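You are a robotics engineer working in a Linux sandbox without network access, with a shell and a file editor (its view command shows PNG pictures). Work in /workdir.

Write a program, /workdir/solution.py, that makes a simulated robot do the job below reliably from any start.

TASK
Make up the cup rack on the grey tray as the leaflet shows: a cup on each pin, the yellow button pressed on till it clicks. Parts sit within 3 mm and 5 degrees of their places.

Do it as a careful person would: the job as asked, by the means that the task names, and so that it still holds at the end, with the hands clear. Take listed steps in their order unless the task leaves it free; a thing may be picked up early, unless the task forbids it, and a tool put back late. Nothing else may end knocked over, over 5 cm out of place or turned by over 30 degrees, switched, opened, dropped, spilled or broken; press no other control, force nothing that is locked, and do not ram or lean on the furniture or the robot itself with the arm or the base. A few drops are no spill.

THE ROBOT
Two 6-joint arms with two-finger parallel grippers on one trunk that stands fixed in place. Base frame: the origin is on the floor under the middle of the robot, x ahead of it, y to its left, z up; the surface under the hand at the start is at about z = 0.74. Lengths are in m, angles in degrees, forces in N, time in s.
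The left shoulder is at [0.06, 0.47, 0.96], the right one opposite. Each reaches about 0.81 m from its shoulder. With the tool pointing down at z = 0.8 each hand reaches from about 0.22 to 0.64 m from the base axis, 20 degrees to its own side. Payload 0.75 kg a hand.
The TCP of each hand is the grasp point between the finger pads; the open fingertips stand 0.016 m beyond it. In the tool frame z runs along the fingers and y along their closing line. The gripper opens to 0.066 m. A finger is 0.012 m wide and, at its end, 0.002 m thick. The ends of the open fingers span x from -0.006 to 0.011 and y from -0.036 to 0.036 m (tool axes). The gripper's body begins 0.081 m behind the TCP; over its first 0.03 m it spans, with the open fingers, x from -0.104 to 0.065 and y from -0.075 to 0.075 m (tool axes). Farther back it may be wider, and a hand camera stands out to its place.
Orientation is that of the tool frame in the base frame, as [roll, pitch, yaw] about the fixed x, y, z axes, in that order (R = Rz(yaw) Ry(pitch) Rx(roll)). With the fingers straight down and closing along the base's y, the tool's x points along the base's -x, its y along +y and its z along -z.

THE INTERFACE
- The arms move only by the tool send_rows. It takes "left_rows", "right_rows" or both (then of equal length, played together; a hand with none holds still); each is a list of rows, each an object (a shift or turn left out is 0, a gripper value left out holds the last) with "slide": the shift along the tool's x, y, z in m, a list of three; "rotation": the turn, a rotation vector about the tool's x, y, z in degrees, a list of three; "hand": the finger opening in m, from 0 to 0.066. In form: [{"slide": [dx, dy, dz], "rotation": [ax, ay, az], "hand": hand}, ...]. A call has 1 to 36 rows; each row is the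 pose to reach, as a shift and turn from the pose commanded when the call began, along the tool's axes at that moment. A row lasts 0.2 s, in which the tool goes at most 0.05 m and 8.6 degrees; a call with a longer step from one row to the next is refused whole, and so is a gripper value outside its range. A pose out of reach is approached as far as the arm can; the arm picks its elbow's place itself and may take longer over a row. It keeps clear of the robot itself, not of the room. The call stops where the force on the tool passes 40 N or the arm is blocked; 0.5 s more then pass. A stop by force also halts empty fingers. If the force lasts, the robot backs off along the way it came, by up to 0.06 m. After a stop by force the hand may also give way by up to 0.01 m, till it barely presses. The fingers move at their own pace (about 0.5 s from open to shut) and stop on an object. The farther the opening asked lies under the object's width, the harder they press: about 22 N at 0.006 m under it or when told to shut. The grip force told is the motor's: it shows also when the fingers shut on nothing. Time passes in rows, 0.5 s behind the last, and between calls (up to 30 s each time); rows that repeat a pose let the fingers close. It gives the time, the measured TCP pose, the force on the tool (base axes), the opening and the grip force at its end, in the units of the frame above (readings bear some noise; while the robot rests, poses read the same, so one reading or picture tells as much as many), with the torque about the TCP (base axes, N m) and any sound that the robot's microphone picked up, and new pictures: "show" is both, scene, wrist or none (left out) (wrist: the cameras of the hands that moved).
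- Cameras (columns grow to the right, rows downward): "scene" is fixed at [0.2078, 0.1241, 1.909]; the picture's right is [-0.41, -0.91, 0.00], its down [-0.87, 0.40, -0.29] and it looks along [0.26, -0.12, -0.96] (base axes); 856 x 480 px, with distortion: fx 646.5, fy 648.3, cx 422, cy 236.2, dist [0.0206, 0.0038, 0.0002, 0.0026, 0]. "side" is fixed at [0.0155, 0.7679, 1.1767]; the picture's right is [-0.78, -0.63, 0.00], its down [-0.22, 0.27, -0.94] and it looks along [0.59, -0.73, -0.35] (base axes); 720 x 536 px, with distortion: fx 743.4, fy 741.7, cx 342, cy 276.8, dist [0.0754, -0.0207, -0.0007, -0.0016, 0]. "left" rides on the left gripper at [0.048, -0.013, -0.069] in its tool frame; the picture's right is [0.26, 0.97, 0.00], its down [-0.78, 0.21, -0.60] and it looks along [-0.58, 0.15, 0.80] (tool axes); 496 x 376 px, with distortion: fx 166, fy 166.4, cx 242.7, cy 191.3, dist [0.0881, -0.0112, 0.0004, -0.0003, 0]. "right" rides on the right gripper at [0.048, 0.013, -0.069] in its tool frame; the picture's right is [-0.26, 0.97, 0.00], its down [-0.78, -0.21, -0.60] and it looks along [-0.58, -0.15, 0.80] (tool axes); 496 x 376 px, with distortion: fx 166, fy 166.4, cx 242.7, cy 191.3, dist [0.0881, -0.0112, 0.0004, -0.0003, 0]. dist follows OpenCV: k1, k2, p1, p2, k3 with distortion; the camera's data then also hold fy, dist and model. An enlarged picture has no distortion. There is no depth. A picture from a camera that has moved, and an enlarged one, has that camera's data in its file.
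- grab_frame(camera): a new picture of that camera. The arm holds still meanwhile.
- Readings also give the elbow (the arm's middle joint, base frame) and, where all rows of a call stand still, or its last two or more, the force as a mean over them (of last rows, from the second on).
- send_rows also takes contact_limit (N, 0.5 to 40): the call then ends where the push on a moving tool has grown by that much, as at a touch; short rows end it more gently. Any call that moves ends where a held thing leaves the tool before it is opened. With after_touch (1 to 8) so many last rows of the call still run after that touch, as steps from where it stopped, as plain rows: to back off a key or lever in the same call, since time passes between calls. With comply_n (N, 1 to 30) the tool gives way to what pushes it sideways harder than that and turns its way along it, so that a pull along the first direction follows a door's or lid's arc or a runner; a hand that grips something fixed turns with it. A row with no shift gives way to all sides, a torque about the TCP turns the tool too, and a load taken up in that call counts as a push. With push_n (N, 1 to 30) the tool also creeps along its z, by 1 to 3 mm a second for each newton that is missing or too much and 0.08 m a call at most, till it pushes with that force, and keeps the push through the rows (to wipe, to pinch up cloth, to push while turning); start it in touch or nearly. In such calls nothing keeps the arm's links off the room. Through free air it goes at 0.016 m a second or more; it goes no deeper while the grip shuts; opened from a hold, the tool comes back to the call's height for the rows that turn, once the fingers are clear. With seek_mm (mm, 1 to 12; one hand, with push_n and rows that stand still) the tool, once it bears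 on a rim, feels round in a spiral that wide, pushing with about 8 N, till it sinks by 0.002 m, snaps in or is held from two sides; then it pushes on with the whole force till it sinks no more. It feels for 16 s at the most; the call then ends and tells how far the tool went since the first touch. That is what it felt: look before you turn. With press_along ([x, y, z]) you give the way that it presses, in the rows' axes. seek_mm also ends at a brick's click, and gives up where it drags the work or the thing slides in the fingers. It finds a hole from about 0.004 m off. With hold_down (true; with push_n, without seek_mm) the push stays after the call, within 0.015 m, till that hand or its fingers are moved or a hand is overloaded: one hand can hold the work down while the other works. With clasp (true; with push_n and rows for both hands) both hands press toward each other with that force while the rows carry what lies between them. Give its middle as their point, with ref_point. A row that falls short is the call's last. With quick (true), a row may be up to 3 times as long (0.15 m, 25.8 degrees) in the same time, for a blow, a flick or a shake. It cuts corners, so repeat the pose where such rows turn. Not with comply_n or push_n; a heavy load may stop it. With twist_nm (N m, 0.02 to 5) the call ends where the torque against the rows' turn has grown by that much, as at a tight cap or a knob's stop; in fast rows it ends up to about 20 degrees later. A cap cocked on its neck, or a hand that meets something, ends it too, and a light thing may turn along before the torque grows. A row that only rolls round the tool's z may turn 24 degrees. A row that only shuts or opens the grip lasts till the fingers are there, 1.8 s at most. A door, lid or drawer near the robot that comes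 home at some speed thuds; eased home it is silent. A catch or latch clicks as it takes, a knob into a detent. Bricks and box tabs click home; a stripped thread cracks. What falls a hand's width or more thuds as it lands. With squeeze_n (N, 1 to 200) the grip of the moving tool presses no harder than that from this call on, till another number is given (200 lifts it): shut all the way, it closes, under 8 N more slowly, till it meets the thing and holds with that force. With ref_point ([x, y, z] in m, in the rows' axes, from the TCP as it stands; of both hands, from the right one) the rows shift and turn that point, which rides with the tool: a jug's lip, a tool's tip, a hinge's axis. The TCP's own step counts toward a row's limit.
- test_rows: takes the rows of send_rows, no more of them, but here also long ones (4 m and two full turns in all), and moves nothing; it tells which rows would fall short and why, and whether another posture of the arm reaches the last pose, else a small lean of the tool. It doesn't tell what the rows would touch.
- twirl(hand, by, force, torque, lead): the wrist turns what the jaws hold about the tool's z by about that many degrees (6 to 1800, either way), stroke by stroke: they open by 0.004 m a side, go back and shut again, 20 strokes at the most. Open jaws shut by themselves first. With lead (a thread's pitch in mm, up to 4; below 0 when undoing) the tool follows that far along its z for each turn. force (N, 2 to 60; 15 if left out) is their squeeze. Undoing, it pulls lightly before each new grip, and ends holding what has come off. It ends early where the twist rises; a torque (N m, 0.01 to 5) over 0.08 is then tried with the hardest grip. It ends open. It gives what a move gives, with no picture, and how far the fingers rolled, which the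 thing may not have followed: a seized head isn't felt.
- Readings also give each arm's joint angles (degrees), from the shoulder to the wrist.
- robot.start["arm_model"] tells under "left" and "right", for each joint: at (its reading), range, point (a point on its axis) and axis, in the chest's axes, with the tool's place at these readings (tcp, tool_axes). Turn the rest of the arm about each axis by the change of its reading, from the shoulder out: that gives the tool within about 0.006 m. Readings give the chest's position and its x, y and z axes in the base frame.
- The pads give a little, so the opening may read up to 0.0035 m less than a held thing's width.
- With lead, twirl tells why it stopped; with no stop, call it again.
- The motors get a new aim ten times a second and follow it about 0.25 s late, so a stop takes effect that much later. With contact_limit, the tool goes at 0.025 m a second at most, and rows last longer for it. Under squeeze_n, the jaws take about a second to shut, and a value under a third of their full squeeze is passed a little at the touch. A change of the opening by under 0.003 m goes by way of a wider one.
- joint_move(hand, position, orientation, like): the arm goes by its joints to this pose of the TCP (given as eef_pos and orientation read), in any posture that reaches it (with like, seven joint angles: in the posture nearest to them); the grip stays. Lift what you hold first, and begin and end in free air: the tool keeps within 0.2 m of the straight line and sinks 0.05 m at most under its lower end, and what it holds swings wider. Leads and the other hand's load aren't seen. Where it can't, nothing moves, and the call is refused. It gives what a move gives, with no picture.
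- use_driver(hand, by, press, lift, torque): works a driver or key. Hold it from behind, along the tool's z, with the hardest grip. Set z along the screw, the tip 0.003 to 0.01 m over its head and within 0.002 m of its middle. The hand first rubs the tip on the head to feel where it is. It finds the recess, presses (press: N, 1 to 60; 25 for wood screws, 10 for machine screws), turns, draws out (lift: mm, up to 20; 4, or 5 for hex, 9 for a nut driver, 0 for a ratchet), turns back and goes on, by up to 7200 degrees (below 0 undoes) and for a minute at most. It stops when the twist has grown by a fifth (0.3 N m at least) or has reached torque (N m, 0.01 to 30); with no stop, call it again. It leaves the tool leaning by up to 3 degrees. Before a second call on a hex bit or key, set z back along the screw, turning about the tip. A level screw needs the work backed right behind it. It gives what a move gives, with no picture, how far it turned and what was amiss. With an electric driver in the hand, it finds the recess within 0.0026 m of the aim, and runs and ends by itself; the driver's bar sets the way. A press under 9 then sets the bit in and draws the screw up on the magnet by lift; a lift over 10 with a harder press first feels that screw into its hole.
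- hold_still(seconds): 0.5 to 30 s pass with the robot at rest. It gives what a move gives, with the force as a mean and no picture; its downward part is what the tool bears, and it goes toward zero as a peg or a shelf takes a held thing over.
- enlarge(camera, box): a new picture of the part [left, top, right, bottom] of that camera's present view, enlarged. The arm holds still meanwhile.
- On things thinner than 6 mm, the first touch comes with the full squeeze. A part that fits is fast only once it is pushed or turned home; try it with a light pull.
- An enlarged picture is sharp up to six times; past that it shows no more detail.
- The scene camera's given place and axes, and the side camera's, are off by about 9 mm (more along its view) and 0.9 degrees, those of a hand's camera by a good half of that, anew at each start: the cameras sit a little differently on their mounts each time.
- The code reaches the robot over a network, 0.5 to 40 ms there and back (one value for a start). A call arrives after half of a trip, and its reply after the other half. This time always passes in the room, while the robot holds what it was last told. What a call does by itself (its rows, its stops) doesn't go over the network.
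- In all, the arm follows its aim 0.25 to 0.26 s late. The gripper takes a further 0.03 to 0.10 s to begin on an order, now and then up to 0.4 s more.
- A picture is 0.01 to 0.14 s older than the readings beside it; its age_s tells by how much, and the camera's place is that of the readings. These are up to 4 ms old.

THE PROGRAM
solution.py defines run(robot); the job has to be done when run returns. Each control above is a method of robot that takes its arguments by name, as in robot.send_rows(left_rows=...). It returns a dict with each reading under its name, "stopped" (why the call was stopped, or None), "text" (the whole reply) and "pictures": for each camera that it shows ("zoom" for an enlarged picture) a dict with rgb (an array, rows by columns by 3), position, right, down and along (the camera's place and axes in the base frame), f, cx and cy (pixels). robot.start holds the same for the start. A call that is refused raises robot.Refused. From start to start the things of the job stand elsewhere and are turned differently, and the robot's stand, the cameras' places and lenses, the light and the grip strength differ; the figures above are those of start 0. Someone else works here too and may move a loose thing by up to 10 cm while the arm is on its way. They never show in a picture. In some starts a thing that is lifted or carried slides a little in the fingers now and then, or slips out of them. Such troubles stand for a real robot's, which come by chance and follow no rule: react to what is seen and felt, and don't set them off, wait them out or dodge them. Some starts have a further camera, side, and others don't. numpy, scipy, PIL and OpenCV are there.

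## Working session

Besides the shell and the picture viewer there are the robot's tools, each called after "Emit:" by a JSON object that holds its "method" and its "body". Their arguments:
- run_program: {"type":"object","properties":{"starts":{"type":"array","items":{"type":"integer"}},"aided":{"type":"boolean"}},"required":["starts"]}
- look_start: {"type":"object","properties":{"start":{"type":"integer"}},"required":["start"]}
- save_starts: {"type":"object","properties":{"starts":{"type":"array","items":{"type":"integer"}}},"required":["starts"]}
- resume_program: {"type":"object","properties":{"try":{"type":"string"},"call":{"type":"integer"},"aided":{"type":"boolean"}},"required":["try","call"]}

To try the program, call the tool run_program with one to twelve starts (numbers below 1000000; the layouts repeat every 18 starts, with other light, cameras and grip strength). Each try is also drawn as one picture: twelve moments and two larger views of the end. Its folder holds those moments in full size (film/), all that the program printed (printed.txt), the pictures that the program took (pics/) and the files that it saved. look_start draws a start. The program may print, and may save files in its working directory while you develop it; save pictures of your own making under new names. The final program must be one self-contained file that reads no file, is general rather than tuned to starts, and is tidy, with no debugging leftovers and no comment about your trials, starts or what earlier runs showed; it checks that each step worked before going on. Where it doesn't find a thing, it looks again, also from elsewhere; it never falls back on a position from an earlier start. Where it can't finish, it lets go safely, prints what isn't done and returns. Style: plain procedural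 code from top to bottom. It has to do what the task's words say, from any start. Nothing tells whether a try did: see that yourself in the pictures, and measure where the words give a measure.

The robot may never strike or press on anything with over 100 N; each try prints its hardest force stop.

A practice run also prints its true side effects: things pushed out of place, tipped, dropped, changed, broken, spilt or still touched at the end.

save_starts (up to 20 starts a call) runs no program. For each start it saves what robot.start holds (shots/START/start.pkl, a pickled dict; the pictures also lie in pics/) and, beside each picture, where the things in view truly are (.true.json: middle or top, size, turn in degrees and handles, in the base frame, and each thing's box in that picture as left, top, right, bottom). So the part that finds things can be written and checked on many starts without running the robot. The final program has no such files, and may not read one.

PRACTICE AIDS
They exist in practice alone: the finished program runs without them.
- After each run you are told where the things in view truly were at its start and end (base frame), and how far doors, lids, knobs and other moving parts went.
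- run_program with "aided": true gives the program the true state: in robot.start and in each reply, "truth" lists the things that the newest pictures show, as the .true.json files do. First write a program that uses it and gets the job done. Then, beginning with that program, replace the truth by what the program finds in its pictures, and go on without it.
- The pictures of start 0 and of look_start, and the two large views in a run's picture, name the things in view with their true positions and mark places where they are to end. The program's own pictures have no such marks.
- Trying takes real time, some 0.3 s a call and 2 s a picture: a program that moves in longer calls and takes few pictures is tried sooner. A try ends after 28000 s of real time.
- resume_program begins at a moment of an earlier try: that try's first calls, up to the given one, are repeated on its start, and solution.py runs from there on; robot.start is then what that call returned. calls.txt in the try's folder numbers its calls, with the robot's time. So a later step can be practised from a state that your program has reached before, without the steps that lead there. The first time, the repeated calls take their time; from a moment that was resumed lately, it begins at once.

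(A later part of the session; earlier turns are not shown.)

```bash
cd /workdir && cat src/g_plan.py src/h_handle.py
```

```text
# ---------------------------------------------------------------- keeping clear, and choosing grips

def skin(solids, spacing):
    """Points all over the faces of some solids."""
    points = []
    for part in solids:
        for triangle in part["corners"][ConvexHull(part["corners"]).simplices]:
            count = int(2 * length(triangle - np.roll(triangle, 1, 0)).max() / spacing) + 1
            mix = [(a, b, count - a - b) for a in range(count + 1) for b in range(count + 1 - a)]
            points.append(np.array(mix) / count @ triangle)
    points = np.vstack([part["corners"] for part in solids] + points)
    return points[np.unique(np.round(points / spacing), axis=0, return_index=True)[1]]


SKINS = {kind: skin(SHAPES[kind]["solids"], (14 if kind in HANDS else 8) * MM)
         for kind in ("left", "right", "finger+", "finger-", "bar", "pin", "cup", "button")}


def gap(points, spare=(), reach=0.05):
    """For each set of points, how far it is from the nearest standing thing."""
    flat = points.reshape(-1, 3).astype(np.float32)
    least = np.minimum(4 * (flat[:, 2] - TABLE), reach)
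    low = np.flatnonzero(flat[:, 2] < TABLE + 0.33)
    x, y, z = flat[low].T.copy()
    for name in standing():
        if name in spare:
            continue
        frame, solids = where(name), SHAPES[BODIES[name]["kind"]]["solids"]
        corners = carry(frame, np.vstack([part["corners"] for part in solids]))
        start, end = corners.min(0) - reach, corners.max(0) + reach
        near = low[(z < end[2]) & (x > start[0]) & (x < end[0]) & (y > start[1]) & (y < end[1])]
        local = carry(inverse(frame), flat[near])
        for part in solids if len(near) else ():
            least[near] = np.minimum(least[near], (local @ part["planes"][:, :3].T + part["planes"][:, 3]).max(1))
    return least.reshape(points.shape[:-1]).min(-1)


def clearance(hand, joints, width, spare=()):
    """For each set of joint angles, the room that arm, hand and load have; the fingers may touch `spare`."""
    frames = true_pose(hand, joints)
    elbow, wrist, _ = arm_chain(hand, joints)
    forearm = np.linspace(elbow, wrist, 10).swapaxes(0, 1)
    near = [SKINS["finger+"] + (0, width / 2, 0), SKINS["finger-"] - (0, width / 2, 0)]
    load = ARMS[hand]["holds"]
    if load:
        near.append(carry(BODIES[load]["pose"], SKINS[BODIES[load]["kind"]]))
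    return np.minimum.reduce([gap(carry(frames, np.vstack(near)), spare), gap(carry(frames, SKINS[hand])) - 4 * MM,
                              gap(forearm, reach=0.09) - 0.045])


def leg_costs(hand, starts, ends, width, count):
    """What straight moves of the joints cost, by their length and by how near they come to things."""
    joints = np.linspace(starts, ends, count)
    frames = true_pose(hand, joints.reshape(-1, 6)).reshape(count, -1, 4, 4)
    room = clearance(hand, joints.reshape(-1, 6), width).reshape(count, -1)
    load = ARMS[hand]["holds"]
    lowest = (frames @ BODIES[load]["pose"] if load else frames)[..., 2, 3]
    toll = 1 + 12 * np.clip(1 - room / 0.035, 0, 2) ** 2 + 3 * np.clip((TABLE + 0.13 - lowest) / 0.05, 0, 1)
    steps = length(np.diff(frames[..., :3, 3], axis=0)) + 0.001 * np.abs(ends - starts).max(-1) / count
    least = np.minimum(np.minimum(room[0], room[-1]) - 2 * MM, 8 * MM)
    return (steps * (toll[1:] + toll[:-1]) / 2).sum(0) + 100 * (room.min(0) < least) + 100 * (room[-1] < -2 * MM)


def ways_out(hand, joints, width):
    """The cheapest few stops above and behind a pose, with what it costs to get there."""
    frame = true_pose(hand, joints)
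    inward = unit((SHOULDER[hand] - frame[:3, 3]) * (1, 1, 0))
    shifts = [up * UP + back * inward + side * np.cross(UP, inward) for up in (0, 0.035, 0.075, 0.115, 0.16, 0.2)
              for back, side in ((0, 0), (0.03, 0), (0.07, 0), (0.13, 0), (0.06, 0.06), (0.06, -0.06))]
    stops = joints_for(hand, shifted(frame, np.array(shifts)))
    stops = np.vstack([joints, stops[leeway(hand, stops) > 0]])
    return stops, leg_costs(hand, np.broadcast_to(joints, stops.shape), stops, width, 9)


def travel(robot, hand, goal, width=None):
    """Takes the hand to a pose by a way that keeps clear of everything known."""
    opening = READING[hand + "_grip_width"] if width is None else max(width, READING[hand + "_grip_width"])
    start, end = ARMS[hand]["joints"], joints_for(hand, goal)
    (outs, out_costs), (ins, in_costs) = ways_out(hand, start, opening), ways_out(hand, end, opening)
    first, second = np.indices((len(outs), len(ins))).reshape(2, -1)
    known = out_costs[first] + in_costs[second]
    places = [true_pose(hand, stops)[:, :3, 3] for stops in (outs, ins)]
    span = length(places[0][first] - places[1][second])
    lower = np.minimum(places[0][first, 2], places[1][second, 2])
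    tried = np.unique(np.concatenate([np.argsort(known + span - liking * lower)[:6] for liking in (0, 2, 4, 8, 30)]))
    costs = known[tried] + leg_costs(hand, outs[first[tried]], ins[second[tried]], opening, 24)
    best = tried[costs.argmin()]
    if costs.min() > 100:
        return False
    return follow(robot, hand, [outs[first[best]], ins[second[best]], end], width=width)


def park(robot, hand):
    side = np.sign(SHOULDER[hand][1])
    goal = pose(SHOULDER[hand] + (0.09, 0.3 * side, 0.11), tool_axes(73 * side, 10))
    return length(where(hand)[:3, 3] - goal[:3, 3]) < 0.05 or travel(robot, hand, goal, OPEN)


# For each kind of part: its width, its height, the heights at which it may be held (the best
# first) and the opening to come to it with, all in mm, and its weight in N.
PARTS = {"bar": {"width": 40, "top": 18, "holds": (10,), "opening": 56, "weight": 6.5},
         "button": {"width": 26, "top": 16, "holds": (10,), "opening": 46, "weight": 0},
         "pin": {"width": 16, "top": 143, "holds": (100, 112, 88, 122), "opening": 36, "weight": 0.6},
         "cup": {"width": 40, "top": 88, "holds": (76, 56), "opening": 58, "weight": 0.3}}
PADS = {"bar": 15, "button": 13, "pin": 9, "cup": 9}


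def pad(kind):
    """The point between the fingers that is brought to a part's axis."""
    return pose(np.array([3.4, 0, PADS[kind]]) * MM)


def grip_pose(kind, axes, height, along=0):
    """The hand's pose in the frame of a part."""
    return pose(np.stack(np.broadcast_arrays(0, along, height), -1) * MM, axes) @ inverse(pad(kind))


def stand_off(kind, height):
    """The hand's step back along its fingers to where it is well clear of a part."""
    return pose((0, 0, -(PARTS[kind]["top"] - height + 38) * MM))


def reach_costs(hand, frames):
    joints = joints_for(hand, frames)
    room = leeway(hand, joints)
    return np.where(room > 0, 3 * np.exp(-room / 4) + np.clip(np.abs(joints[..., 3]) - 30, 0, None) / 40, np.inf)


def station_costs(hand, kind, frames, height, rise, spare, most=6):
    """What it costs to have the hand at each pose, with the way in along the fingers and the way up."""
    ways = np.stack([frames, frames @ stand_off(kind, height), raised(frames, rise)])
    costs = reach_costs(hand, ways).max(0)
    order = np.argsort(costs)
    chosen = order[np.isfinite(costs[order])][:most]
    out = np.full(len(frames), np.inf)
    if len(chosen):
        ways = np.concatenate([ways, [frames @ twist(untwist(stand_off(kind, height)) / 2)]])[:, chosen]
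        room = clearance(hand, joints_for(hand, ways).reshape(-1, 6), PARTS[kind]["opening"] * MM, spare)
        room = room.reshape(4, -1).min(0)
        out[chosen] = np.where(room > 1.5 * MM, costs[chosen] + 6 * np.exp(-room / (5 * MM)), np.inf)
    return out


def round_station(hand, name, place, rise, lean, height):
    """The best azimuth, and its cost, for holding a round part at a place."""
    kind = BODIES[name]["kind"]
    offsets = np.array([0, 10, -10, 20, -20, 32, -32, 45, -45, 60, -60, 78, -78])
    azimuths = bearing(hand, place) + offsets
    frames = pose(place) @ grip_pose(kind, tool_axes(azimuths, lean), height)
    before = dict(BODIES[name])
    attach(name, None, pose(place))
    costs = station_costs(hand, kind, frames, height, rise, [name], len(offsets)) + np.abs(offsets) / 100
    BODIES[name].update(before)
    return costs.min(), azimuths[costs.argmin()]


def plan_round(name, place, rise, hands=HANDS, origin=None):
    """The cheapest way for one hand to take a round part and set it at a place, coming down by `rise`."""
    kind = BODIES[name]["kind"]
    origin = where(name)[:3, 3] if origin is None else origin
    best = {"cost": np.inf}
    options = [(abs(lean - 20) / 25 + max(lean - 33, 0) / 4 + 0.4 * rank, lean, height)
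               for lean in (5, 12, 20, 27, 33, 39, 45) for rank, height in enumerate(PARTS[kind]["holds"])]
    for cost, lean, height in sorted(options):
        for hand in hands:
            if cost > best["cost"] - 0.3 or max(length((end - SHOULDER[hand])[:2]) for end in (origin, place)) \
                    > 0.61 + 0.21 * np.sin(np.radians(lean)):
                continue
            put_cost, put_azimuth = round_station(hand, name, place, rise, lean, height)
            if cost + put_cost < best["cost"]:
                take_cost, take_azimuth = round_station(hand, name, origin, 0.03, lean, height)
                if cost + put_cost + take_cost < best["cost"]:
                    best = {"cost": cost + put_cost + take_cost, "hand": hand, "name": name, "height": height,
                            "grip": grip_pose(kind, tool_axes(take_azimuth, lean), height),
                            "turn": put_azimuth - take_azimuth}
    return best


def bar_grips():
    """Grips across the bar's middle, leaning along it and a little askew, with what that costs."""
    side, lean, skew, roll = np.meshgrid((90, -90), (10, 20, 28, 35, 40, 45), (-4, 0, 4), np.arange(-12, 13, 4))
    axes = turn("y", roll.ravel()) @ tool_axes((side + skew).ravel(), lean.ravel())
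    costs = np.abs(lean - 20) / 25 + np.clip(lean - 35, 0, None) / 5 + skew ** 2 / 16 + roll ** 2 / 50
    return grip_pose("bar", axes, np.full(len(axes), 10)), costs.ravel()


def bar_hooks():
    """Poses in which the corners of the open fingertips stand in two of the bar's holes."""
    side, lean, along = (values.ravel() for values in np.meshgrid((0, 180), (15, 22, 28, 34, 40), (-105, -35, 35, 105)))
    frames = pose(np.c_[0 * along, along, 0 * along + 14] * MM, tool_axes(side, lean)) @ pose((-8.3 * MM, 0, -16 * MM))
    return frames, np.abs(lean - 22) / 25 + np.abs(along) / 70


def plan_bar(origin, goal, grips, costs, rise, most=12):
    """The cheapest of some grips for one hand to have on the bar at both poses."""
    before = dict(BODIES["bar"])
    best = {"cost": np.inf}
    for hand in HANDS:
        rough = costs + reach_costs(hand, origin @ grips) + reach_costs(hand, goal @ grips)
        chosen = np.argsort(rough)[:most]
        total = costs[chosen]
        for frame in (origin, goal) if np.isfinite(rough.min()) else ():
            attach("bar", None, frame)
            total = total + station_costs(hand, "bar", frame @ grips[chosen], 10, rise, ["bar"], most)
        if np.isfinite(rough.min()) and total.min() < best["cost"]:
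            best = {"cost": total.min(), "hand": hand, "name": "bar", "height": 10,
                    "grip": grips[chosen[total.argmin()]], "turn": 0}
    BODIES["bar"].update(before)
    return best


def plan_slide(goal, limit):
    """Where to slide the bar, and how, so that it can be taken to its goal for less than the limit."""
    origin = where("bar")
    x, y, yaw = (values.ravel() for values in np.meshgrid(np.arange(-0.12, 0.05, 0.008), np.arange(-0.15, 0.16, 0.025),
                                                         np.arange(-16, 17, 4)))
    steps = np.c_[x, y, np.zeros((len(x), 3)), np.radians(yaw)]
    ways = origin @ twist(np.linspace(0.25, 1, 4)[:, None, None] * steps)
    outline = SKINS["bar"][(np.abs(SKINS["bar"][:, 2] - 0.012) < 0.004)][::2]
    room = gap(carry(ways, outline), ["bar"])
    free = (room.min(0) > min(gap(carry(origin, outline)[None], ["bar"])[0] - MM, 9 * MM)) & (room[-1] > 11 * MM)
    ends, toll = ways[-1, free], (8 * np.hypot(x, y) + np.abs(yaw) / 16 + 3 * np.exp(-room[-1] / 0.008))[free]
    grips, costs = bar_grips()
    rough = toll + np.min([(reach_costs(hand, ends[:, None] @ grips) + reach_costs(hand, goal @ grips) + costs).min(1)
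                           for hand in HANDS], 0)
    best = {"cost": limit}
    for k in np.argsort(rough)[:25]:
        cost = toll[k] + plan_bar(ends[k], goal, grips, costs, 0.035)["cost"] if rough[k] < best["cost"] else np.inf
        if cost < best["cost"]:
            plan = plan_bar(origin, ends[k], *bar_hooks(), 0)
            if np.isfinite(plan["cost"]):
                best = dict(plan, cost=cost, end=ends[k])
    return best


# ---------------------------------------------------------------- taking and setting down

def corners_of(name, frame=None):
    corners = np.vstack([part["corners"] for part in SHAPES[BODIES[name]["kind"]]["solids"]])
    return carry(where(name) if frame is None else frame, corners)


def miss(hand, goal, point):
    """How far a point of the hand is from where it would be with the hand at the goal."""
    return carry(where(hand), point) - carry(goal, point)


def steer(robot, hand, goal, point, within, height=2 * MM, tries=4):
    """Corrects the hand till a point of it is sideways within that distance of its goal."""
    for _ in range(tries):
        error = miss(hand, goal, point)
        if length(error[:2]) < within and abs(error[2]) < height:
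            return True
        glide(robot, hand, raised(goal, error[2] * (abs(error[2]) < height)), 0.012)
    return length(miss(hand, goal, point)[:2]) < within


def upright_like(frame, yaw):
    return pose(frame[:3, 3], turn("z", yaw))


def holding(hand, kind):
    return abs(READING[hand + "_grip_width"] / MM - PARTS[kind]["width"] - 1) < 6


def see_load(hand, views, wide=False):
    """Finds how the held part lies in the fingers."""
    name = ARMS[hand]["holds"]
    kind = BODIES[name]["kind"]
    spread = slack((6, 1, 6), (4, 12, 4)) if wide else slack((2, 0.6, 2), (1.5, 4, 1.5))
    before = BODIES[name]["pose"]
    share = overall(locate(views, [name], {name: slack_about(name, where(hand) @ pad(kind), spread)}, 0.72)[0])
    if share < 0.5:
        BODIES[name]["pose"] = before
    return share >= 0.5 or not wide and see_load(hand, views, True)


def see_part(robot, hand, name, give):
    """Looks at a standing part with a hand's camera; tells whether it is there."""
    bar = BODIES[name]["kind"] == "bar"
    views = hand_views(robot, hand, None if bar else corners_of(name))
    matches = sight(hand, views, {name: slack((give, give, 0), (0, 0, 0.4 * give * bar))})
    return name in matches and matches[name][1] > 0.5


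def approach(robot, plan, opening):
    """Brings the open hand to its planned pose on a part, looking twice; tells whether the part is there."""
    hand, name, grip = plan["hand"], plan["name"], plan["grip"]
    kind = BODIES[name]["kind"]
    back, middle = stand_off(kind, plan["height"]), pad(kind)[:3, 3]
    attach(name, BODIES[name]["parent"], upright_like(where(name), heading(where(name)[:3, 0]) * (kind == "bar")))
    if not park(robot, HANDS[hand == "left"]) or not travel(robot, hand, where(name) @ grip @ back, opening):
        return False
    if not see_part(robot, hand, name, 4):
        return False
    steer(robot, hand, where(name) @ grip @ twist(0.8 * untwist(back)), middle, 3 * MM, 4 * MM)
    glide(robot, hand, where(name) @ grip @ pose((0, 0, -11 * MM)))
    if not see_part(robot, hand, name, 1.5):
        glide(robot, hand, where(hand) @ back)
        return False
    steer(robot, hand, where(name) @ grip @ pose((0, 0, -6 * MM * ("end" in plan))), middle, 1.3 * MM, 1.5 * MM)
    return True


def pick(robot, plan):
    """Takes a part as planned and lifts it off its place; tells whether it is in the hand."""
    hand, name = plan["hand"], plan["name"]
    kind = BODIES[name]["kind"]
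    if not approach(robot, plan, PARTS[kind]["opening"] * MM):
        return False
    resting = where(name)
    set_grip(robot, hand, 0)
    if holding(hand, kind):
        attach(name, hand)
        ARMS[hand].update(holds=name, bears=PARTS[kind]["weight"])
        glide(robot, hand, raised(where(hand), 0.032), 0.008)
        if holding(hand, kind):
            return True
        attach(name, None, resting)
        ARMS[hand].update(holds=None, bears=0)
    set_grip(robot, hand, PARTS[kind]["opening"] * MM)
    glide(robot, hand, where(hand) @ stand_off(kind, plan["height"]))
    return False


def slide_bar(robot, plan):
    """Draws the bar over the table with the fingertips in two of its holes."""
    hand = plan["hand"]
    if not approach(robot, plan, OPEN):
        return False
    glide(robot, hand, where("bar") @ plan["grip"], 0.005, free=False)
    ARMS[hand]["bears"] = -4
    glide(robot, hand, where("bar") @ plan["grip"], 0.005, free=False)
    attach("bar", hand)
    glide(robot, hand, plan["end"] @ plan["grip"], 0.008, free=False)
    attach("bar", None, pose((*where("bar")[:2, 3], TABLE), turn("z", heading(where("bar")[:3, 0]))))
    ARMS[hand]["bears"] = 0
    glide(robot, hand, raised(where(hand), 0.015), 0.008, free=False)
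    glide(robot, hand, where(hand) @ pose((0, 0, -0.035)))
    return see_part(robot, hand, "bar", 8)


def seat_pose(seat):
    parent, local = seat
    return local if parent is None else where(parent) @ local


def over_seat(hand, seat, yaw, height):
    """The hand's pose that has its load upright at a height over a seat."""
    load = BODIES[ARMS[hand]["holds"]]
    frame = seat_pose(seat)
    return raised(frame if load["kind"] == "bar" else upright_like(frame, yaw), height) @ inverse(load["pose"])


def height_over(name, seat):
    return where(name)[2, 3] - seat_pose(seat)[2, 3]


def look_over(robot, hand, seat, depth):
    """Finds the held part in the hand and the hand over the seat."""
    name = ARMS[hand]["holds"]
    around = carry(seat_pose(seat), [(x, y, depth) for x in (-0.03, 0.03) for y in (-0.03, 0.03)])
    views = hand_views(robot, hand, None if BODIES[name]["kind"] == "bar" else np.vstack([around, where(name)[:3, 3]]))
    return see_load(hand, views) and bool(sight(hand, views))


def lower(robot, hand, seat, yaw, depth, within):
    """Brings the held part down into or onto its seat; tells whether it went in."""
    name = ARMS[hand]["holds"]
    for attempt in range(6):
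        for height, allowed in ((12 * MM, 3 * within), (4 * MM, within)):
            if not holding(hand, BODIES[name]["kind"]):
                return False
            look_over(robot, hand, seat, depth)
            steer(robot, hand, over_seat(hand, seat, yaw, depth + height), BODIES[name]["pose"][:3, 3], allowed,
                  max(height / 3, 2 * MM), 5)
        entry = max(depth - 11 * MM, -3 * MM)
        glide(robot, hand, over_seat(hand, seat, yaw, entry), 0.005, free=False)
        if height_over(name, seat) < max(depth - 5 * MM, 3 * MM):
            glide(robot, hand, over_seat(hand, seat, yaw, -3 * MM), 0.012, free=False)
            return True
        glide(robot, hand, over_seat(hand, seat, yaw, depth + 12 * MM), 0.008)
    return False


def let_go(robot, hand, seat, height):
    """Opens the fingers and backs off; the part is taken to lie at its seat."""
    name = ARMS[hand]["holds"]
    kind = BODIES[name]["kind"]
    if kind == "bar":
        ARMS[hand]["bears"] = 0
        glide(robot, hand, where(hand), 0.008, free=False)
    set_grip(robot, hand, (PARTS[kind]["opening"] - 3) * MM)
    ARMS[hand].update(holds=None, bears=0)
    attach(name, seat[0], seat_pose(seat))
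    glide(robot, hand, where(hand) @ stand_off(kind, height), 0.012)


def put(robot, plan, seat, depth, within):
    hand, name = plan["hand"], plan["name"]
    yaw = heading(where(name)[:3, 0]) + plan["turn"]
    see_load(hand, hand_views(robot, hand))
    if not travel(robot, hand, over_seat(hand, seat, yaw, depth + 20 * MM)):
        return False
    return lower(robot, hand, seat, yaw, depth, within)
```

```bash
cd /workdir && cat dev/harness.py dev/xlib.py dev/x2.py dev/x3.py dev/build.py dev/t6.py dev/dbg.py
```

```text
# ======== development harness (not part of the final program)
import pickle as _pk, time as _tm, copy as _cp, os as _os, traceback as _tb
np.set_printoptions(precision=1,suppress=True,linewidth=220)
_T=open('trace.txt','w'); _S=[]; _N={'pic':0,'loc':0,'call':0}; _os.makedirs('ov',exist_ok=True); _t0=_tm.time()
def say(*a): print('[%d c%d %.0fs]'%(_N['loc'],_N['call'],_tm.time()-_t0),*a,file=_T,flush=True)
def _six(T): s=untwist(T); return np.r_[s[:3]*1e3,np.degrees(s[3:])]
def _overlay(view,names,s=1.5):
    im=np.clip(view['image'][:,:,::-1]*1.5,0,255).astype('u1'); im=cv2.resize(im,None,fx=s,fy=s,interpolation=cv2.INTER_CUBIC); im=cv2.copyMakeBorder(im,0,max(0,570-len(im)),0,0,0)[:570]
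    for n in names:
        rows=samples(view,n)
        if not len(rows): continue
        _,px,nr,sg=in_image(view,inverse(where(view['camera']))@where(n),rows); off,cl=find_edges(view,px,nr,sg,1.5)
        for p,o,c in zip(px,off,cl):
            x,y=np.round((p+.5)*s-.5).astype(int); im[max(y,0):y+2,max(x,0):x+2]=(0,255,0) if c>.2 and abs(o)<1 else (0,200,255) if c>.2 else (0,0,255)
    return im
_mv=make_view
def make_view(picture,camera):
    v=_mv(picture,camera); _N['pic']+=1; v['id']=_N['pic']
    _pk.dump((dict(picture,rgb=cv2.imencode('.png',picture['rgb'])[1]),camera),open('ov/p%03d.pkl'%v['id'],'wb')); return v
_loc=locate
def locate(views,names,free,*a,**k):
    _N['loc']+=1; _S.append((_N['loc'],_cp.deepcopy(BODIES),_cp.deepcopy(ARMS),[v['id'] for v in views],names,free,a,k)); b=next(iter(free)); P=BODIES[b]['pose']
    m,left=_loc(views,names,free,*a,**k)
    say('  locate',b,'%.2f'%overall(m),'step',_six(inverse(P)@BODIES[b]['pose']),'sd',np.sqrt(np.diag(left))*np.r_[[1e3]*3,[57.3]*3],' '.join('%s:%d/%.1f'%(n,*q) for n,q in m.items()))
    cv2.imwrite('ov/%03d.jpg'%_N['loc'],np.hstack([_overlay(v,names,1.5 if v['size'][0]<600 else 1) for v in views[:3]]),[1,88])
    return m,left
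class _Robot:
    def __init__(s,r): s._r=r
    def __getattr__(s,n):
        f=getattr(s._r,n)
        if n in('start','Refused'): return f
        def call(**k):
            r=f(**k); _N['call']+=1
            if n not in('grab_frame','enlarge'):
                h=k.get('hand') or ('left' if 'left_rows' in k else 'right'); opt={a:b for a,b in k.items() if a[-4:]!='rows'}
                if n=='send_rows': opt['n']=len(k[h+'_rows'])
                extra=[l for l in r['text'].split('\n') if l.split(':')[0] not in r and l.strip()]
                say('   ',n,h[0],opt,'t%.0f'%r['time'],np.array(r[h+'_eef_pos'])*1e3,'F',r[h+'_wrist_force'],'w%.1f'%(r[h+'_grip_width']*1e3),r[h+'_grip_force'],(r['stopped'] or '')[:75],{a:b for a,b in r.items() if a not in s._r.start and 'mean force' not in a and 'allow a turn' not in a and 'stop' not in a} or '',extra or '')
            return r
        return call
_F=[]; _fo=follow
def follow(robot,hand,path,*a,**k):
    arm=ARMS[hand]; b=(arm['joints'],arm['way'],arm['lag']); r=_fo(robot,hand,path,*a,**k); G=true_pose(hand,path[-1]); P=BODIES[arm['holds']]['pose'][:3,3] if arm['holds'] else np.zeros(3)
    _F.append((hand,b,path[-1],arm['joints'],arm_joints(hand,arm['aim']),arm['way'],arm['holds'],k.get('free',True),r,arm['bears'],READING[hand+'_wrist_force']))
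    say('      err',(carry(where(hand),P)-carry(G,P))*1e3,'dq',(arm['joints']-path[-1])*10,'q',arm['joints'].round(0),'way',arm['way'].astype(int)); return r
_run=run
def run(robot):
    try: _run(_Robot(robot))
    except Exception: say(_tb.format_exc()); raise
    finally: _pk.dump(_S,open('states.pkl','wb')); _pk.dump((BODIES,ARMS,_F),open('end.pkl','wb'))
PAD=np.array([3.4,0,8])*MM
def from_truth(robot):
    k=0; seen=set()
    for t in robot.start['truth']:
        kind={'rack bar':'bar','mandrel pin':'pin','trimmed cup':'cup','lot button':'button','grey set-up tray':'tray'}.get(t['name'])
        if kind and tuple(t['centre']) not in seen:
            seen.add(tuple(t['centre'])); k=len(named(kind))+1; add_body(kind+(str(k) if kind in('pin','cup') else ''),kind,pose([*t['centre'][:2],t['foot_top_z'][0]],turn('z',wrapped(2*(t['yaw']+90))/2)))
def grip_pose0(point,az,lean,roll=0): return pose(point,tool_axes(az,lean,roll))@pose(-PAD)
def begin(robot):
    set_up_arms(robot); from_truth(robot)
    for h in HANDS:
        v=make_view(robot.start['pictures'][h],h+' camera'); fit_camera_to_fingers(v,h); sight(h,[v])
def go(robot,h,T,pace=.04,**k):
    r=glide(robot,h,T,pace,**k); e=inverse(T)@where(h); say('go err',(where(h)-T)[:3,3]*1e3,_six(e)[3:],'q',ARMS[h]['joints'],'lag',ARMS[h]['lag']*10); return r
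def held_fit(h,views,name,pivot=8):
    return locate(views,[name],{name:slack_about(name,where(h)@pose(PAD),slack((3,1,3),(1.5,pivot,1.5)))})[0]
def show(p): say('PLAN',{k:v for k,v in p.items() if k not in('grip','end')},'lean %.0f'%np.degrees(np.arccos(-p['grip'][2,2])) if 'grip' in p else '')
def check(robot,h,name,seat):
    v=hand_views(robot,h,None if name=='bar' else corners_of(name)); sight(h,v,{name:slack((1.5,1.5,4),(1,1,.5))}); say('CHECK',name,_six(inverse(seat_pose(seat))@where(name))); attach(name,seat[0],seat_pose(seat))
def run(robot):
    begin(robot)
    P=np.array([where(n)[:3,3] for n in named('pin')]); R=where('pin1')[:3,:3]; L=P@R; c=R@((L.min(0)+L.max(0))/2); add_body('block','block',pose([*c[:2],.74],R@turn('z',90*(np.ptp(L[:,0])>np.ptp(L[:,1])))))
    add_body('stand','stand',pose([0,0,.74])); add_body('leaflet','leaflet',pose(where('tray')[:3,3]+(.235,0,0)))
    seat=('tray',pose((0,0,.02))); p=plan_bar(where('bar'),seat_pose(seat),*bar_grips(),.035); show(p)
    if p['cost']>4.5:
        q=plan_slide(seat_pose(seat),p['cost']-1.5)
        if 'end' in q:
            show(q); say('slid',slide_bar(robot,q),_six(inverse(q['end'])@where('bar'))); p=plan_bar(where('bar'),seat_pose(seat),*bar_grips(),.035); show(p)
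    h=p['hand']
    if not pick(robot,p): return say('no pick')
    say('lifted',_six(inverse(p['grip'])@inverse(BODIES['bar']['pose'])))
    ok=put(robot,p,seat,.022,1.5*MM); say('put',ok,_six(inverse(p['grip'])@inverse(BODIES['bar']['pose'])))
    let_go(robot,h,seat,10); check(robot,h,'bar',seat)
    if not ok: return
    for y in (-140,-70):
        seat=('bar',pose((0,y*MM,MM))); p=min([plan_round(n,seat_pose(seat)[:3,3],.037) for n in named('pin') if not BODIES[n]['parent']],key=lambda p:p['cost']); show(p); h=p['hand']
        if not pick(robot,p): return say('no pick')
        ok=put(robot,p,seat,.017,.7*MM); say('put',ok,height_over(p['name'],seat)*1e3); let_go(robot,h,seat,p['height']); check(robot,h,p['name'],seat)
    seat=(p['name'],pose((0,0,.058))); p=min([plan_round(n,seat_pose(seat)[:3,3],.105) for n in named('cup')],key=lambda p:p['cost']); show(p); h=p['hand']
    if not pick(robot,p): return say('no pick')
    ok=put(robot,p,seat,.085,1.5*MM); say('put',ok,height_over(p['name'],seat)*1e3); let_go(robot,h,seat,p['height']); check(robot,h,p['name'],seat)
    seat=('tray',pose(np.r_[STUD,18]*MM)); p=plan_round('button',seat_pose(seat)[:3,3],.03); show(p); h=p['hand']
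    if not pick(robot,p): return say('no pick')
    ok=put(robot,p,seat,.009,.7*MM); say('put',ok,height_over(p['name'],seat)*1e3)
    G=shifted(where(h),(seat_pose(seat)-where('button'))[:3,3])
    for d in (3,6,9,12,15,18,21):
        ARMS[h]['bears']=-d; glide(robot,h,raised(G,-2*MM),.005,free=False); say('push',d,(where('button')-seat_pose(seat))[:3,3]*1e3,READING[h+'_wrist_force'])
        if READING['heard']: break
    ARMS[h]['bears']=0; glide(robot,h,where(h),.008,free=False); let_go(robot,h,seat,10); check(robot,h,'button',seat)
def run(robot):
    import pickle
    np.set_printoptions(precision=1)
    h='left'; READING.update(robot.start); F=pickle.load(open('/workdir/runs/012_start8/end.pkl','rb')); BODIES.update(F[0]); ARMS.update(F[1])
    qa=[f for f in F[2] if f[0]==h and not f[6]][3][4]; arm=ARMS[h]; arm['aim']=arm_chain(h,qa)[2]; take(robot.start); Q=arm['joints']; Z=READING[h+'_eef_pos'][2]
    def off(a,d2,d3):
        ax=arm_chain(h,a)[2][:3,:3]; return arm_joints(h,pose(arm_chain(h,a+[0,d2,d3,0,0,0])[1]+HAND_LENGTH*ax[:,2],ax))
    def play(legs,tag):
        a=arm_joints(h,arm['aim']); p=a; A=[]
        for d2,d3,n in legs: b=off(a,d2,d3); A+=list(np.linspace(p,b,n+1)[1:]); p=b
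        ok=send(robot,h,arm_chain(h,np.array(A+A[-1:]))[2]); q=arm['joints']
        print(tag,legs,'OK ' if ok else 'STOP '+READING['stopped'][11:17],'q',q[1:3],'aim-q',(arm_joints(h,arm['aim'])-q)[[1,2,4]],'F',READING[h+'_wrist_force'],'z%.0f'%((READING[h+'_eef_pos'][2]-Z)*1e3))
    def settle():
        for k in range(5):
            a=arm_joints(h,arm['aim']); d=Q-arm['joints']
            if k and abs(d[1])<.5 and abs(d[2])<1.2: break
            b=a+d*.85+[0,.5*(k==0),0,0,0,0]; send(robot,h,arm_chain(h,np.linspace(a,b,7)[1:])[2])
        a=arm_joints(h,arm['aim']); send(robot,h,arm_chain(h,np.array([off(a,.6,0)]*2))[2]); robot.hold_still(seconds=2)
        print('   settled',arm['joints']-Q,'z%.0f'%((READING[h+'_eef_pos'][2]-Z)*1e3),READING[h+'_wrist_force'])
    for rep in range(2):
        for tag,legs in (('fast',[(-6,-2,2)]),('mid',[(-6,-2,4)]),('slow',[(-6,-2,12)]),('drag',[(-2,2,2),(-4,4,2),(-7,2,3)]),('elbowfirst',[(-1,-3,2),(-6,-3,3)]),('fastpure',[(-6,1,2)]),('dither',[(-3,-1,1),(-2,-2,1),(-4.5,-1,1),(-3.5,-2.5,1),(-6,-1.5,1)])):
            play(legs,tag); settle()
import sys,glob,os
# usage: build.py [upto] [extra files...]
upto=sys.argv[1] if len(sys.argv)>1 else 'z'
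s=''.join(open(f).read() for f in sorted(glob.glob('/workdir/src/*.py')) if os.path.basename(f)[0]<=upto)
for f in sys.argv[2:]: s+='\n'+open(f).read()
open('/workdir/solution.py','w').write(s.rstrip()+'\n'); compile(s,'solution.py','exec'); print(len(s.splitlines()),'lines')
from dbg import *
import json,time,types
g=load('g'); globals().update({k:v for k,v in g.items() if k!='__name__'})
def world(s):
    BODIES.clear(); ARMS.clear(); st=pickle.load(open(f'/workdir/shots/{s}/start.pkl','rb')); set_up_arms(types.SimpleNamespace(start=st))
    T={}
    for f in glob.glob(f'/workdir/shots/{s}/pics/*.true.json'):
        for t in json.load(open(f))['things']: T[(t['name'],tuple(t['centre']))]=t
    if s==7: T[0]={'name':'grey set-up tray','centre':[.488,-.09],'foot_top_z':[.74],'yaw':-90}
    for t in T.values():
        kind={'rack bar':'bar','mandrel pin':'pin','trimmed cup':'cup','lot button':'button','grey set-up tray':'tray'}.get(t['name'])
        if kind: add_body(kind+(str(len(named(kind))+1) if kind in('pin','cup') else ''),kind,pose([*t['centre'][:2],t['foot_top_z'][0]],turn('z',wrapped(2*(t['yaw']+90))/2)))
    P=np.array([where(n)[:3,3] for n in named('pin')]); R=where('pin1')[:3,:3]; L=P@R; c=R@((L.min(0)+L.max(0))/2); add_body('block','block',pose([*c[:2],.74],R@turn('z',90*(np.ptp(L[:,0])>np.ptp(L[:,1])))))
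    add_body('stand','stand',pose([0,0,.74])); add_body('leaflet','leaflet',pose(where('tray')[:3,3]+(.235,0,0)))
if __name__=='__main__':
  for s in range(18):
    world(s); t=time.time(); G=raised(where('tray'),.02); p=plan_bar(where('bar'),G,*bar_grips(),.035)
    def d(p):
        if 'grip' not in p: return 'none'
        z=p['grip'][:3,2]; y=p['grip'][:3,1]
        return '%s cost %.1f lean %.0f misalign %.0f'%(p['hand'],p['cost'],np.degrees(np.arccos(-z[2])),np.degrees(np.arccos(abs(y[0]))))
    out='centre: '+d(p)
    if p['cost']>4.5:
        q=plan_slide(G,p['cost']-1.5); out+=' | slide '+d(q)
        if 'end' in q: e=untwist(inverse(where('bar'))@q['end']); out+=' hook y %.0f by %s %.0f then '%(q['grip'][1,3]*1e3,e[:2]*1e3,np.degrees(e[5]))+d(plan_bar(q['end'],G,*bar_grips(),.035))
    print(s,where('bar')[:2,3],out,'%.1fs'%(time.time()-t))
import numpy as np, cv2, glob, pickle, sys, os
np.set_printoptions(precision=2,suppress=True,linewidth=200)
def load(upto='z'):
    g={'__name__':'sol'}
    for f in sorted(glob.glob('/workdir/src/*.py')):
        if os.path.basename(f)[0]<=upto: exec(compile(open(f).read(),f,'exec'),g)
    return g
def overlay(g,view,names,s=2,reach=1.5,gain=1.5):
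    im=np.clip(view['image'][:,:,::-1]*gain,0,255).astype('u1'); im=cv2.resize(im,None,fx=s,fy=s,interpolation=cv2.INTER_CUBIC)
    for n in names:
        rows=g['samples'](view,n)
        if not len(rows): continue
        _,px,nr,sg=g['in_image'](view,g['inverse'](g['where'](view['camera']))@g['where'](n),rows)
        off,cl=g['find_edges'](view,px,nr,sg,reach)
        for p,o,c in zip(px,off,cl):
            col=(0,255,0) if c>.2 and abs(o)<1 else (0,200,255) if c>.2 else (0,0,255)
            x,y=np.round((p+.5)*s-.5).astype(int); im[max(y,0):y+(2 if s>1 else 1),max(x,0):x+(2 if s>1 else 1)]=col
    return im
def replay(g,run,k):
    """restores the state before locate number k; gives views,names,free,args"""
    S=pickle.load(open(f'/workdir/runs/{run}/states.pkl','rb')); _,B,A,ids,names,free,a,kw=[s for s in S if s[0]==k][0]
    g['BODIES'].clear(); g['BODIES'].update(B); g['ARMS'].clear(); g['ARMS'].update(A); V=[]
    for i in ids:
        p,c=pickle.load(open(f'/workdir/runs/{run}/ov/p%03d.pkl'%i,'rb')); p['rgb']=cv2.imdecode(p['rgb'],1); V.append(g['make_view'](p,c))
    return V,names,free,a,kw
def six(g,T): s=g['untwist'](T); return np.r_[s[:3]*1e3,np.degrees(s[3:])]
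```

```bash
cd /workdir && for s in 8 6 17; do echo == $s; wc -l runs/015_start$s/trace.txt; tail -n 14 runs/015_start$s/trace.txt | cut -c1-330; done
```

```text
== 8
34 runs/015_start8/trace.txt
[6 c10 27s]     send_rows l {'n': 21} t25 [639.2 260.4 790.6] F [16.8, -4.1, -18.4] w40.1 28.6   
[6 c10 27s]       err [ -3.9  -0.3 -14. ] dq [-0.  15.2 -3.3 -3.4  0.8  0.8] q [-13.  61.  44. -25.  67.  87.] way [-1 -1 -1  1  1 -1]
[6 c10 27s] lifted [ 0.8 -0.5  0.7 -0.1 -0.  -0.3]
[7 c11 28s]   locate bar 0.85 step [-0.8 -0.2 -0.5 -0.1 -1.  -0. ] sd [0.3 0.7 0.4 0.2 1.1 0.1] bar:167/0.9
[7 c12 30s]     send_rows l {'n': 36} t27 [636.9 260.7 789.3] F [-1.5, -0.3, -2.5] w40.1 28.8 stopped in row 5 (left hand): the force on the tool passed its limit at 40   
[7 c12 30s]       err [146.5 242.3 -45.8] dq [288.   90.6 -89.1 -55.2  95.3 293.9] q [-13.  61.  44. -25.  68.  87.] way [0 0 0 0 0 0]
[7 c12 30s] put False [ 0.8  0.7  0.2  0.8  0.1 -0.6]
[7 c13 32s]     send_rows l {'n': 4} t28 [633.7 263.9 784.6] F [23.0, -5.5, -12.8] w40.1 28.8   
[7 c13 32s]       err [-3.4  3.7 -4.5] dq [ 0.2 -2.6 12.1  6.8 -3.5  0.9] q [-13.  61.  45. -25.  68.  87.] way [0 0 0 0 0 0]
[7 c14 33s]     send_rows l {'n': 2} t29 [636.9 263.2 796.4] F [1.3, -0.7, -4.7] w53.0 0.0   
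[7 c15 35s]     send_rows l {'n': 7} t31 [634.1 279.9 855.5] F [13.6, -3.3, -3.9] w53.0 0.0   
[7 c15 35s]       err [ 0.   1.8 15.6] dq [ -0.6 -25.3  18.3   7.1  -7.2   2. ] q [-11.  52.  49. -23.  71.  87.] way [ 1 -1  1  1  1  1]
[8 c16 36s]   locate left 0.72 step [ 0.1 -0.3 -0.4 -0.3  0.1  0.1] sd [0.8 1.4 1.  0.3 0.1 0.2] pin3:52/0.7 cup4:44/0.7 pin5:25/0.8 tray:47/0.8 block:10/0.8
[8 c16 36s] CHECK bar [ 0. -0. -0.  0. -0.  0.]
== 6
66 runs/015_start6/trace.txt
[9 c26 47s]       err [  0.   -3.3 -26.1] dq [ -1.7  26.7  -4.3   4.9 -15.5 -13.5] q [ 21.  65.  44.  36.  47. -76.] way [0 0 0 0 0 0]
[9 c26 47s] lifted [-1.6  0.4 -0.6 -0.1 -0.3 -0.3]
[10 c27 48s]   locate bar 0.67 step [-0.1  0.  -1.8  0.2 -1.1 -2.9] sd [0.3 0.3 0.3 0.2 1.1 0.2] bar:158/0.7
[10 c28 53s]     send_rows r {'n': 36} t50 [ 657.9 -154.2  778. ] F [-3.6, 0.3, -0.5] w39.8 27.9 stopped in row 16 (right hand): the force on the tool passed its limit at 4  
[10 c28 53s]       err [120.2 -53.6 -58.2] dq [ -79.2  202.8 -286.7  -72.9   24.4  132.5] q [ 21.  65.  44.  36.  47. -76.] way [0 0 0 0 0 0]
[10 c28 53s] put False [-2.6 -0.7 -2.  -2.6 -0.4 -2. ]
[10 c29 54s]     send_rows r {'n': 3} t51 [ 657.9 -154.4  777.9] F [18.4, 6.3, -5.6] w39.8 28.0   
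[10 c29 54s]       err [ 0.1  0.1 -0.1] dq [-0.4 -2.7  7.4  6.2 -6.6 -6.8] q [ 21.  65.  45.  36.  46. -77.] way [0 0 0 0 0 0]
[10 c30 56s]     send_rows r {'n': 2} t52 [ 657.8 -154.4  778.2] F [5.5, 2.3, -4.9] w52.9 0.0   
[10 c31 57s]     send_rows r {'n': 7} t54 [ 645.8 -177.7  819.9] F [16.4, 6.2, -5.1] w52.9 0.0   
[10 c31 57s]       err [0.1 1.5 4.8] dq [ 0.  -5.9  5.5  9.4 -3.7 -6.1] q [ 19.  55.  57.  39.  45. -81.] way [-1 -1  1  1 -1 -1]
[11 c32 58s]   locate right 0.28 step [ 0.3  0.3  0.2  0.1  0.  -0.1] sd [1.8 0.9 1.5 0.5 0.4 0.4] bar:60/0.1 tray:19/0.9
[12 c32 58s]   locate right 0.38 step [ 5.5  1.6  3.7  0.4  0.8 -0.6] sd [6.  2.8 6.  1.7 1.5 1.5] bar:33/0.1 tray:18/0.9
[12 c32 58s] CHECK bar [ 0.  0.  0.  0. -0. -0.]
== 17
62 runs/015_start17/trace.txt
[8 c24 43s]       err [ -5.4   0.1 -31.4] dq [ -0.6  34.  -10.4  -4.1  -4.6   4.7] q [-15.  67.  40. -33.  58.  74.] way [0 0 0 0 0 0]
[8 c24 43s] lifted [ 0.5  0.2 -0.1  0.4 -0.  -0.3]
[9 c25 45s]   locate bar 0.78 step [-0.4 -0.1 -0.1 -0.7 -0.6  1. ] sd [0.2 0.2 0.2 0.2 0.6 0.2] bar:192/0.8
[9 c26 50s]     send_rows l {'n': 36} t45 [657.3 218.5 762.2] F [-2.4, 0.2, -0.3] w40.3 27.0 stopped in row 19 (left hand): the force on the tool passed its limit at 40  
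[9 c26 50s]       err [123.4  53.7 -61.8] dq [  76.3  244.3 -365.9   75.6   66.1 -174.5] q [-15.  67.  41. -33.  58.  73.] way [0 0 0 0 0 0]
[9 c26 50s] put False [ 0.3  1.  -0.   1.4  0.6  0.2]
[9 c27 51s]     send_rows l {'n': 3} t47 [657.1 218.6 762.1] F [17.8, -6.1, -3.2] w40.3 26.8   
[9 c27 51s]       err [-0.2  0.1 -0.1] dq [-0.2 -0.3  0.4  1.1  0.1  1. ] q [-15.  67.  41. -32.  58.  74.] way [0 0 0 0 0 0]
[9 c28 54s]     send_rows l {'n': 2} t48 [657.  218.5 762.2] F [-4.0, 0.9, 0.3] w53.2 0.0   
[9 c29 56s]     send_rows l {'n': 7} t50 [649.3 246.5 803. ] F [15.4, -3.2, -5.5] w53.2 0.1   
[9 c29 56s]       err [1.2 4.4 2.5] dq [ 3.  -7.6 10.1  1.8 -7.6  4.4] q [-12.  58.  51. -33.  58.  77.] way [ 1 -1  1 -1  1  1]
[10 c30 57s]   locate left 0.27 step [ 0.4 -1.1 -0.3 -0.1  0.1 -0. ] sd [1.5 0.9 1.5 0.4 0.4 0.3] bar:78/0.1 tray:25/0.8
[11 c30 57s]   locate left 0.31 step [ 3.9 -0.8  5.4 -0.1  1.   1.5] sd [7.3 3.4 7.6 1.7 1.7 1.5] bar:41/0.1 tray:21/0.7
[11 c30 57s] CHECK bar [-0.  0.  0.  0. -0.  0.]
```

```bash
cd /workdir && for s in 8 6 17 5; do echo == $s; grep -v locate runs/015_start$s/trace.txt | head -n 54 | grep -A12 -B3 "w40\.[0-9] 2\|w39\.[0-9] 2" | head -24 | cut -c1-300; done; grep PLAN runs/015_start*/trace.txt | head -14 | cut -c1-220
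```

```text
== 8
[6 c7 19s]       err [1.6 0.7 0.7] dq [ 0.6  3.4 -8.4  2.   4.4 -1.3] q [-12.  63.  43. -25.  65.  88.] way [-1  1 -1 -1 -1 -1]
[6 c8 20s]     send_rows l {'n': 3} t19 [642.8 261.1 772.3] F [20.3, -3.6, -4.9] w56.0 0.0   
[6 c8 20s]       err [-0.5  0.6 -1.6] dq [ 0.5  0.7  1.7 -0.3 -1.  -1.4] q [-12.  63.  44. -26.  65.  88.] way [-1 -1  1 -1 -1  1]
[6 c9 22s]     send_rows l {'n': 2} t20 [642.9 261.1 772.4] F [19.6, -3.9, -0.3] w40.5 28.8   
[6 c10 27s]     send_rows l {'n': 21} t25 [639.2 260.4 790.6] F [16.8, -4.1, -18.4] w40.1 28.6   
[6 c10 27s]       err [ -3.9  -0.3 -14. ] dq [-0.  15.2 -3.3 -3.4  0.8  0.8] q [-13.  61.  44. -25.  67.  87.] way [-1 -1 -1  1  1 -1]
[6 c10 27s] lifted [ 0.8 -0.5  0.7 -0.1 -0.  -0.3]
[7 c12 30s]     send_rows l {'n': 36} t27 [636.9 260.7 789.3] F [-1.5, -0.3, -2.5] w40.1 28.8 stopped in row 5 (left hand): the force on the tool passed its limit at 40   
[7 c12 30s]       err [146.5 242.3 -45.8] dq [288.   90.6 -89.1 -55.2  95.3 293.9] q [-13.  61.  44. -25.  68.  87.] way [0 0 0 0 0 0]
[7 c12 30s] put False [ 0.8  0.7  0.2  0.8  0.1 -0.6]
[7 c13 32s]     send_rows l {'n': 4} t28 [633.7 263.9 784.6] F [23.0, -5.5, -12.8] w40.1 28.8   
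[7 c13 32s]       err [-3.4  3.7 -4.5] dq [ 0.2 -2.6 12.1  6.8 -3.5  0.9] q [-13.  61.  45. -25.  68.  87.] way [0 0 0 0 0 0]
[7 c14 33s]     send_rows l {'n': 2} t29 [636.9 263.2 796.4] F [1.3, -0.7, -4.7] w53.0 0.0   
[7 c15 35s]     send_rows l {'n': 7} t31 [634.1 279.9 855.5] F [13.6, -3.3, -3.9] w53.0 0.0   
[7 c15 35s]       err [ 0.   1.8 15.6] dq [ -0.6 -25.3  18.3   7.1  -7.2   2. ] q [-11.  52.  49. -23.  71.  87.] way [ 1 -1  1  1  1  1]
[8 c16 36s] CHECK bar [ 0. -0. -0.  0. -0.  0.]
== 6
[9 c23 41s]       err [-2.9  0.2 -1.2] dq [ 1.4 -2.1  4.6 -3.3  3.   0.4] q [ 21.  66.  44.  36.  46. -76.] way [ 1 -1 -1 -1  1  1]
[9 c24 42s]     send_rows r {'n': 3} t40 [ 656.5 -150.   771.8] F [-16.0, -5.3, 3.5] w55.9 0.1   
[9 c24 42s]       err [-1.5  1.5  2.1] dq [ 0.9 -3.6  3.9  3.6  1.  -5.8] q [ 21.  66.  44.  36.  46. -77.] way [-1  1 -1  1 -1 -1]
[9 c25 43s]     send_rows r {'n': 2} t41 [ 657.6 -150.5  772.3] F [-6.2, -2.0, 4.0] w40.9 28.4   
[9 c26 47s]     send_rows r {'n': 30} t46 [ 657.6 -153.4  778.2] F [-3.7, -1.9, -0.6] w39.8 27.9 stopped in row 23 (right hand): the force on the tool passed its limit at 4  
[9 c26 47s]       err [  0.   -3.3 -26.1] dq [ -1.7  26.7  -4.3   4.9 -15.5 -13.5] q [ 21.  65.  44.  36.  47. -76.] way [0 0 0 0 0 0]
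[9 c26 47s] lifted [-1.6  0.4 -0.6 -0.1 -0.3 -0.3]
[10 c28 53s]     send_rows r {'n': 36} t50 [ 657.9 -154.2  778. ] F [-3.6, 0.3, -0.5] w39.8 27.9 stopped in row 16 (right hand): the force on the tool passed its limit at 4  
[10 c28 53s]       err [120.2 -53.6 -58.2] dq [ -79.2  202.8 -286.7  -72.9   24.4  132.5] q [ 21.  65.  44.  36.  47. -76.] way [0 0 0 0 0 0]
[10 c28 53s] put False [-2.6 -0.7 -2.  -2.6 -0.4 -2. ]
[10 c29 54s]     send_rows r {'n': 3} t51 [ 657.9 -154.4  777.9] F [18.4, 6.3, -5.6] w39.8 28.0   
[10 c29 54s]       err [ 0.1  0.1 -0.1] dq [-0.4 -2.7  7.4  6.2 -6.6 -6.8] q [ 21.  65.  45.  36.  46. -77.] way [0 0 0 0 0 0]
[10 c30 56s]     send_rows r {'n': 2} t52 [ 657.8 -154.4  778.2] F [5.5, 2.3, -4.9] w52.9 0.0   
[10 c31 57s]     send_rows r {'n': 7} t54 [ 645.8 -177.7  819.9] F [16.4, 6.2, -5.1] w52.9 0.0   
[10 c31 57s]       err [0.1 1.5 4.8] dq [ 0.  -5.9  5.5  9.4 -3.7 -6.1] q [ 19.  55.  57.  39.  45. -81.] way [-1 -1  1  1 -1 -1]
[12 c32 58s] CHECK bar [ 0.  0.  0.  0. -0. -0.]
== 17
[7 c20 36s]       err [0.5 0.8 1.5] dq [ 0.2 -5.1  8.  -0.8 -6.9  1.2] q [-15.  64.  45. -34.  54.  76.] way [-1  1 -1  1 -1 -1]
[8 c22 38s]     send_rows l {'n': 3} t35 [662.  212.3 761.5] F [-16.5, 4.7, 3.0] w56.0 0.1   
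[8 c22 38s]       err [-0.6  0.1 -0.3] dq [ 0.2  1.8 -3.8  1.4  5.1 -2. ] q [-15.  67.  41. -33.  56.  75.] way [-1  1 -1  1  1 -1]
[8 c23 39s]     send_rows l {'n': 2} t36 [662.6 212.7 761.6] F [13.1, -2.0, 3.4] w40.6 27.3   
[8 c24 43s]     send_rows l {'n': 27} t41 [657.9 213.  762.4] F [-5.0, 1.0, 0.5] w40.6 26.4 stopped in row 22 (left hand): the force on the tool passed its limit at 40  
[8 c24 43s]       err [ -5.4   0.1 -31.4] dq [ -0.6  34.  -10.4  -4.1  -4.6   4.7] q [-15.  67.  40. -33.  58.  74.] way [0 0 0 0 0 0]
[8 c24 43s] lifted [ 0.5  0.2 -0.1  0.4 -0.  -0.3]
[9 c26 50s]     send_rows l {'n': 36} t45 [657.3 218.5 762.2] F [-2.4, 0.2, -0.3] w40.3 27.0 stopped in row 19 (left hand): the force on the tool passed its limit at 40  
[9 c26 50s]       err [123.4  53.7 -61.8] dq [  76.3  244.3 -365.9   75.6   66.1 -174.5] q [-15.  67.  41. -33.  58.  73.] way [0 0 0 0 0 0]
[9 c26 50s] put False [ 0.3  1.  -0.   1.4  0.6  0.2]
[9 c27 51s]     send_rows l {'n': 3} t47 [657.1 218.6 762.1] F [17.8, -6.1, -3.2] w40.3 26.8   
[9 c27 51s]       err [-0.2  0.1 -0.1] dq [-0.2 -0.3  0.4  1.1  0.1  1. ] q [-15.  67.  41. -32.  58.  74.] way [0 0 0 0 0 0]
[9 c28 54s]     send_rows l {'n': 2} t48 [657.  218.5 762.2] F [-4.0, 0.9, 0.3] w53.2 0.0   
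[9 c29 56s]     send_rows l {'n': 7} t50 [649.3 246.5 803. ] F [15.4, -3.2, -5.5] w53.2 0.1   
[9 c29 56s]       err [1.2 4.4 2.5] dq [ 3.  -7.6 10.1  1.8 -7.6  4.4] q [-12.  58.  51. -33.  58.  77.] way [ 1 -1  1 -1  1  1]
[11 c30 57s] CHECK bar [-0.  0.  0.  0. -0.  0.]
== 5
runs/015_start17/trace.txt:[3 c0 2s] PLAN {'cost': inf} 
runs/015_start17/trace.txt:[3 c0 3s] PLAN {'cost': np.float64(7.282666316722761), 'hand': 'left', 'name': 'bar', 'height': 10, 'turn': 0} lean 28
runs/015_start17/trace.txt:[6 c16 29s] PLAN {'cost': np.float64(6.065665856355514), 'hand': 'left', 'name': 'bar', 'height': 10, 'turn': 0} lean 35
runs/015_start5/trace.txt:[4 c0 3s] PLAN {'cost': inf} 
runs/015_start5/trace.txt:[4 c0 4s] PLAN {'cost': np.float64(3.5297256111299964), 'hand': 'left', 'name': 'bar', 'height': 10, 'turn': 0} lean 22
runs/015_start5/trace.txt:[7 c13 30s] PLAN {'cost': np.float64(2.8333628165463827), 'hand': 'left', 'name': 'bar', 'height': 10, 'turn': 0} lean 28
runs/015_start5/trace.txt:[15 c39 97s] PLAN {'cost': np.float64(0.054851728842910875), 'hand': 'right', 'name': 'pin4', 'height': 100, 'turn': np.float64(16.959693901333598)} lean 20
runs/015_start5/trace.txt:[23 c66 143s] PLAN {'cost': np.float64(0.37110250117963395), 'hand': 'right', 'name': 'pin5', 'height': 100, 'turn': np.float64(47.55584157303525)} lean 20
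runs/015_start5/trace.txt:[31 c98 185s] PLAN {'cost': np.float64(3.411448303310594), 'hand': 'left', 'name': 'cup1', 'height': 76, 'turn': np.float64(-40.50573885744304)} lean 39
runs/015_start5/trace.txt:[39 c127 237s] PLAN {'cost': np.float64(6.324960255193512), 'hand': 'right', 'name': 'button', 'height': 10, 'turn': np.float64(72.2563365817795)} lean 39
runs/015_start6/trace.txt:[4 c0 2s] PLAN {'cost': inf} 
runs/015_start6/trace.txt:[4 c0 3s] PLAN {'cost': np.float64(11.63562820699778), 'hand': 'right', 'name': 'bar', 'height': 10, 'turn': 0} lean 28
runs/015_start6/trace.txt:[7 c15 29s] PLAN {'cost': np.float64(8.325932547262482), 'hand': 'right', 'name': 'bar', 'height': 10, 'turn': 0} lean 36
runs/015_start8/trace.txt:[4 c0 3s] PLAN {'cost': np.float64(3.008842321161633), 'hand': 'left', 'name': 'bar', 'height': 10, 'turn': 0} lean 20
```

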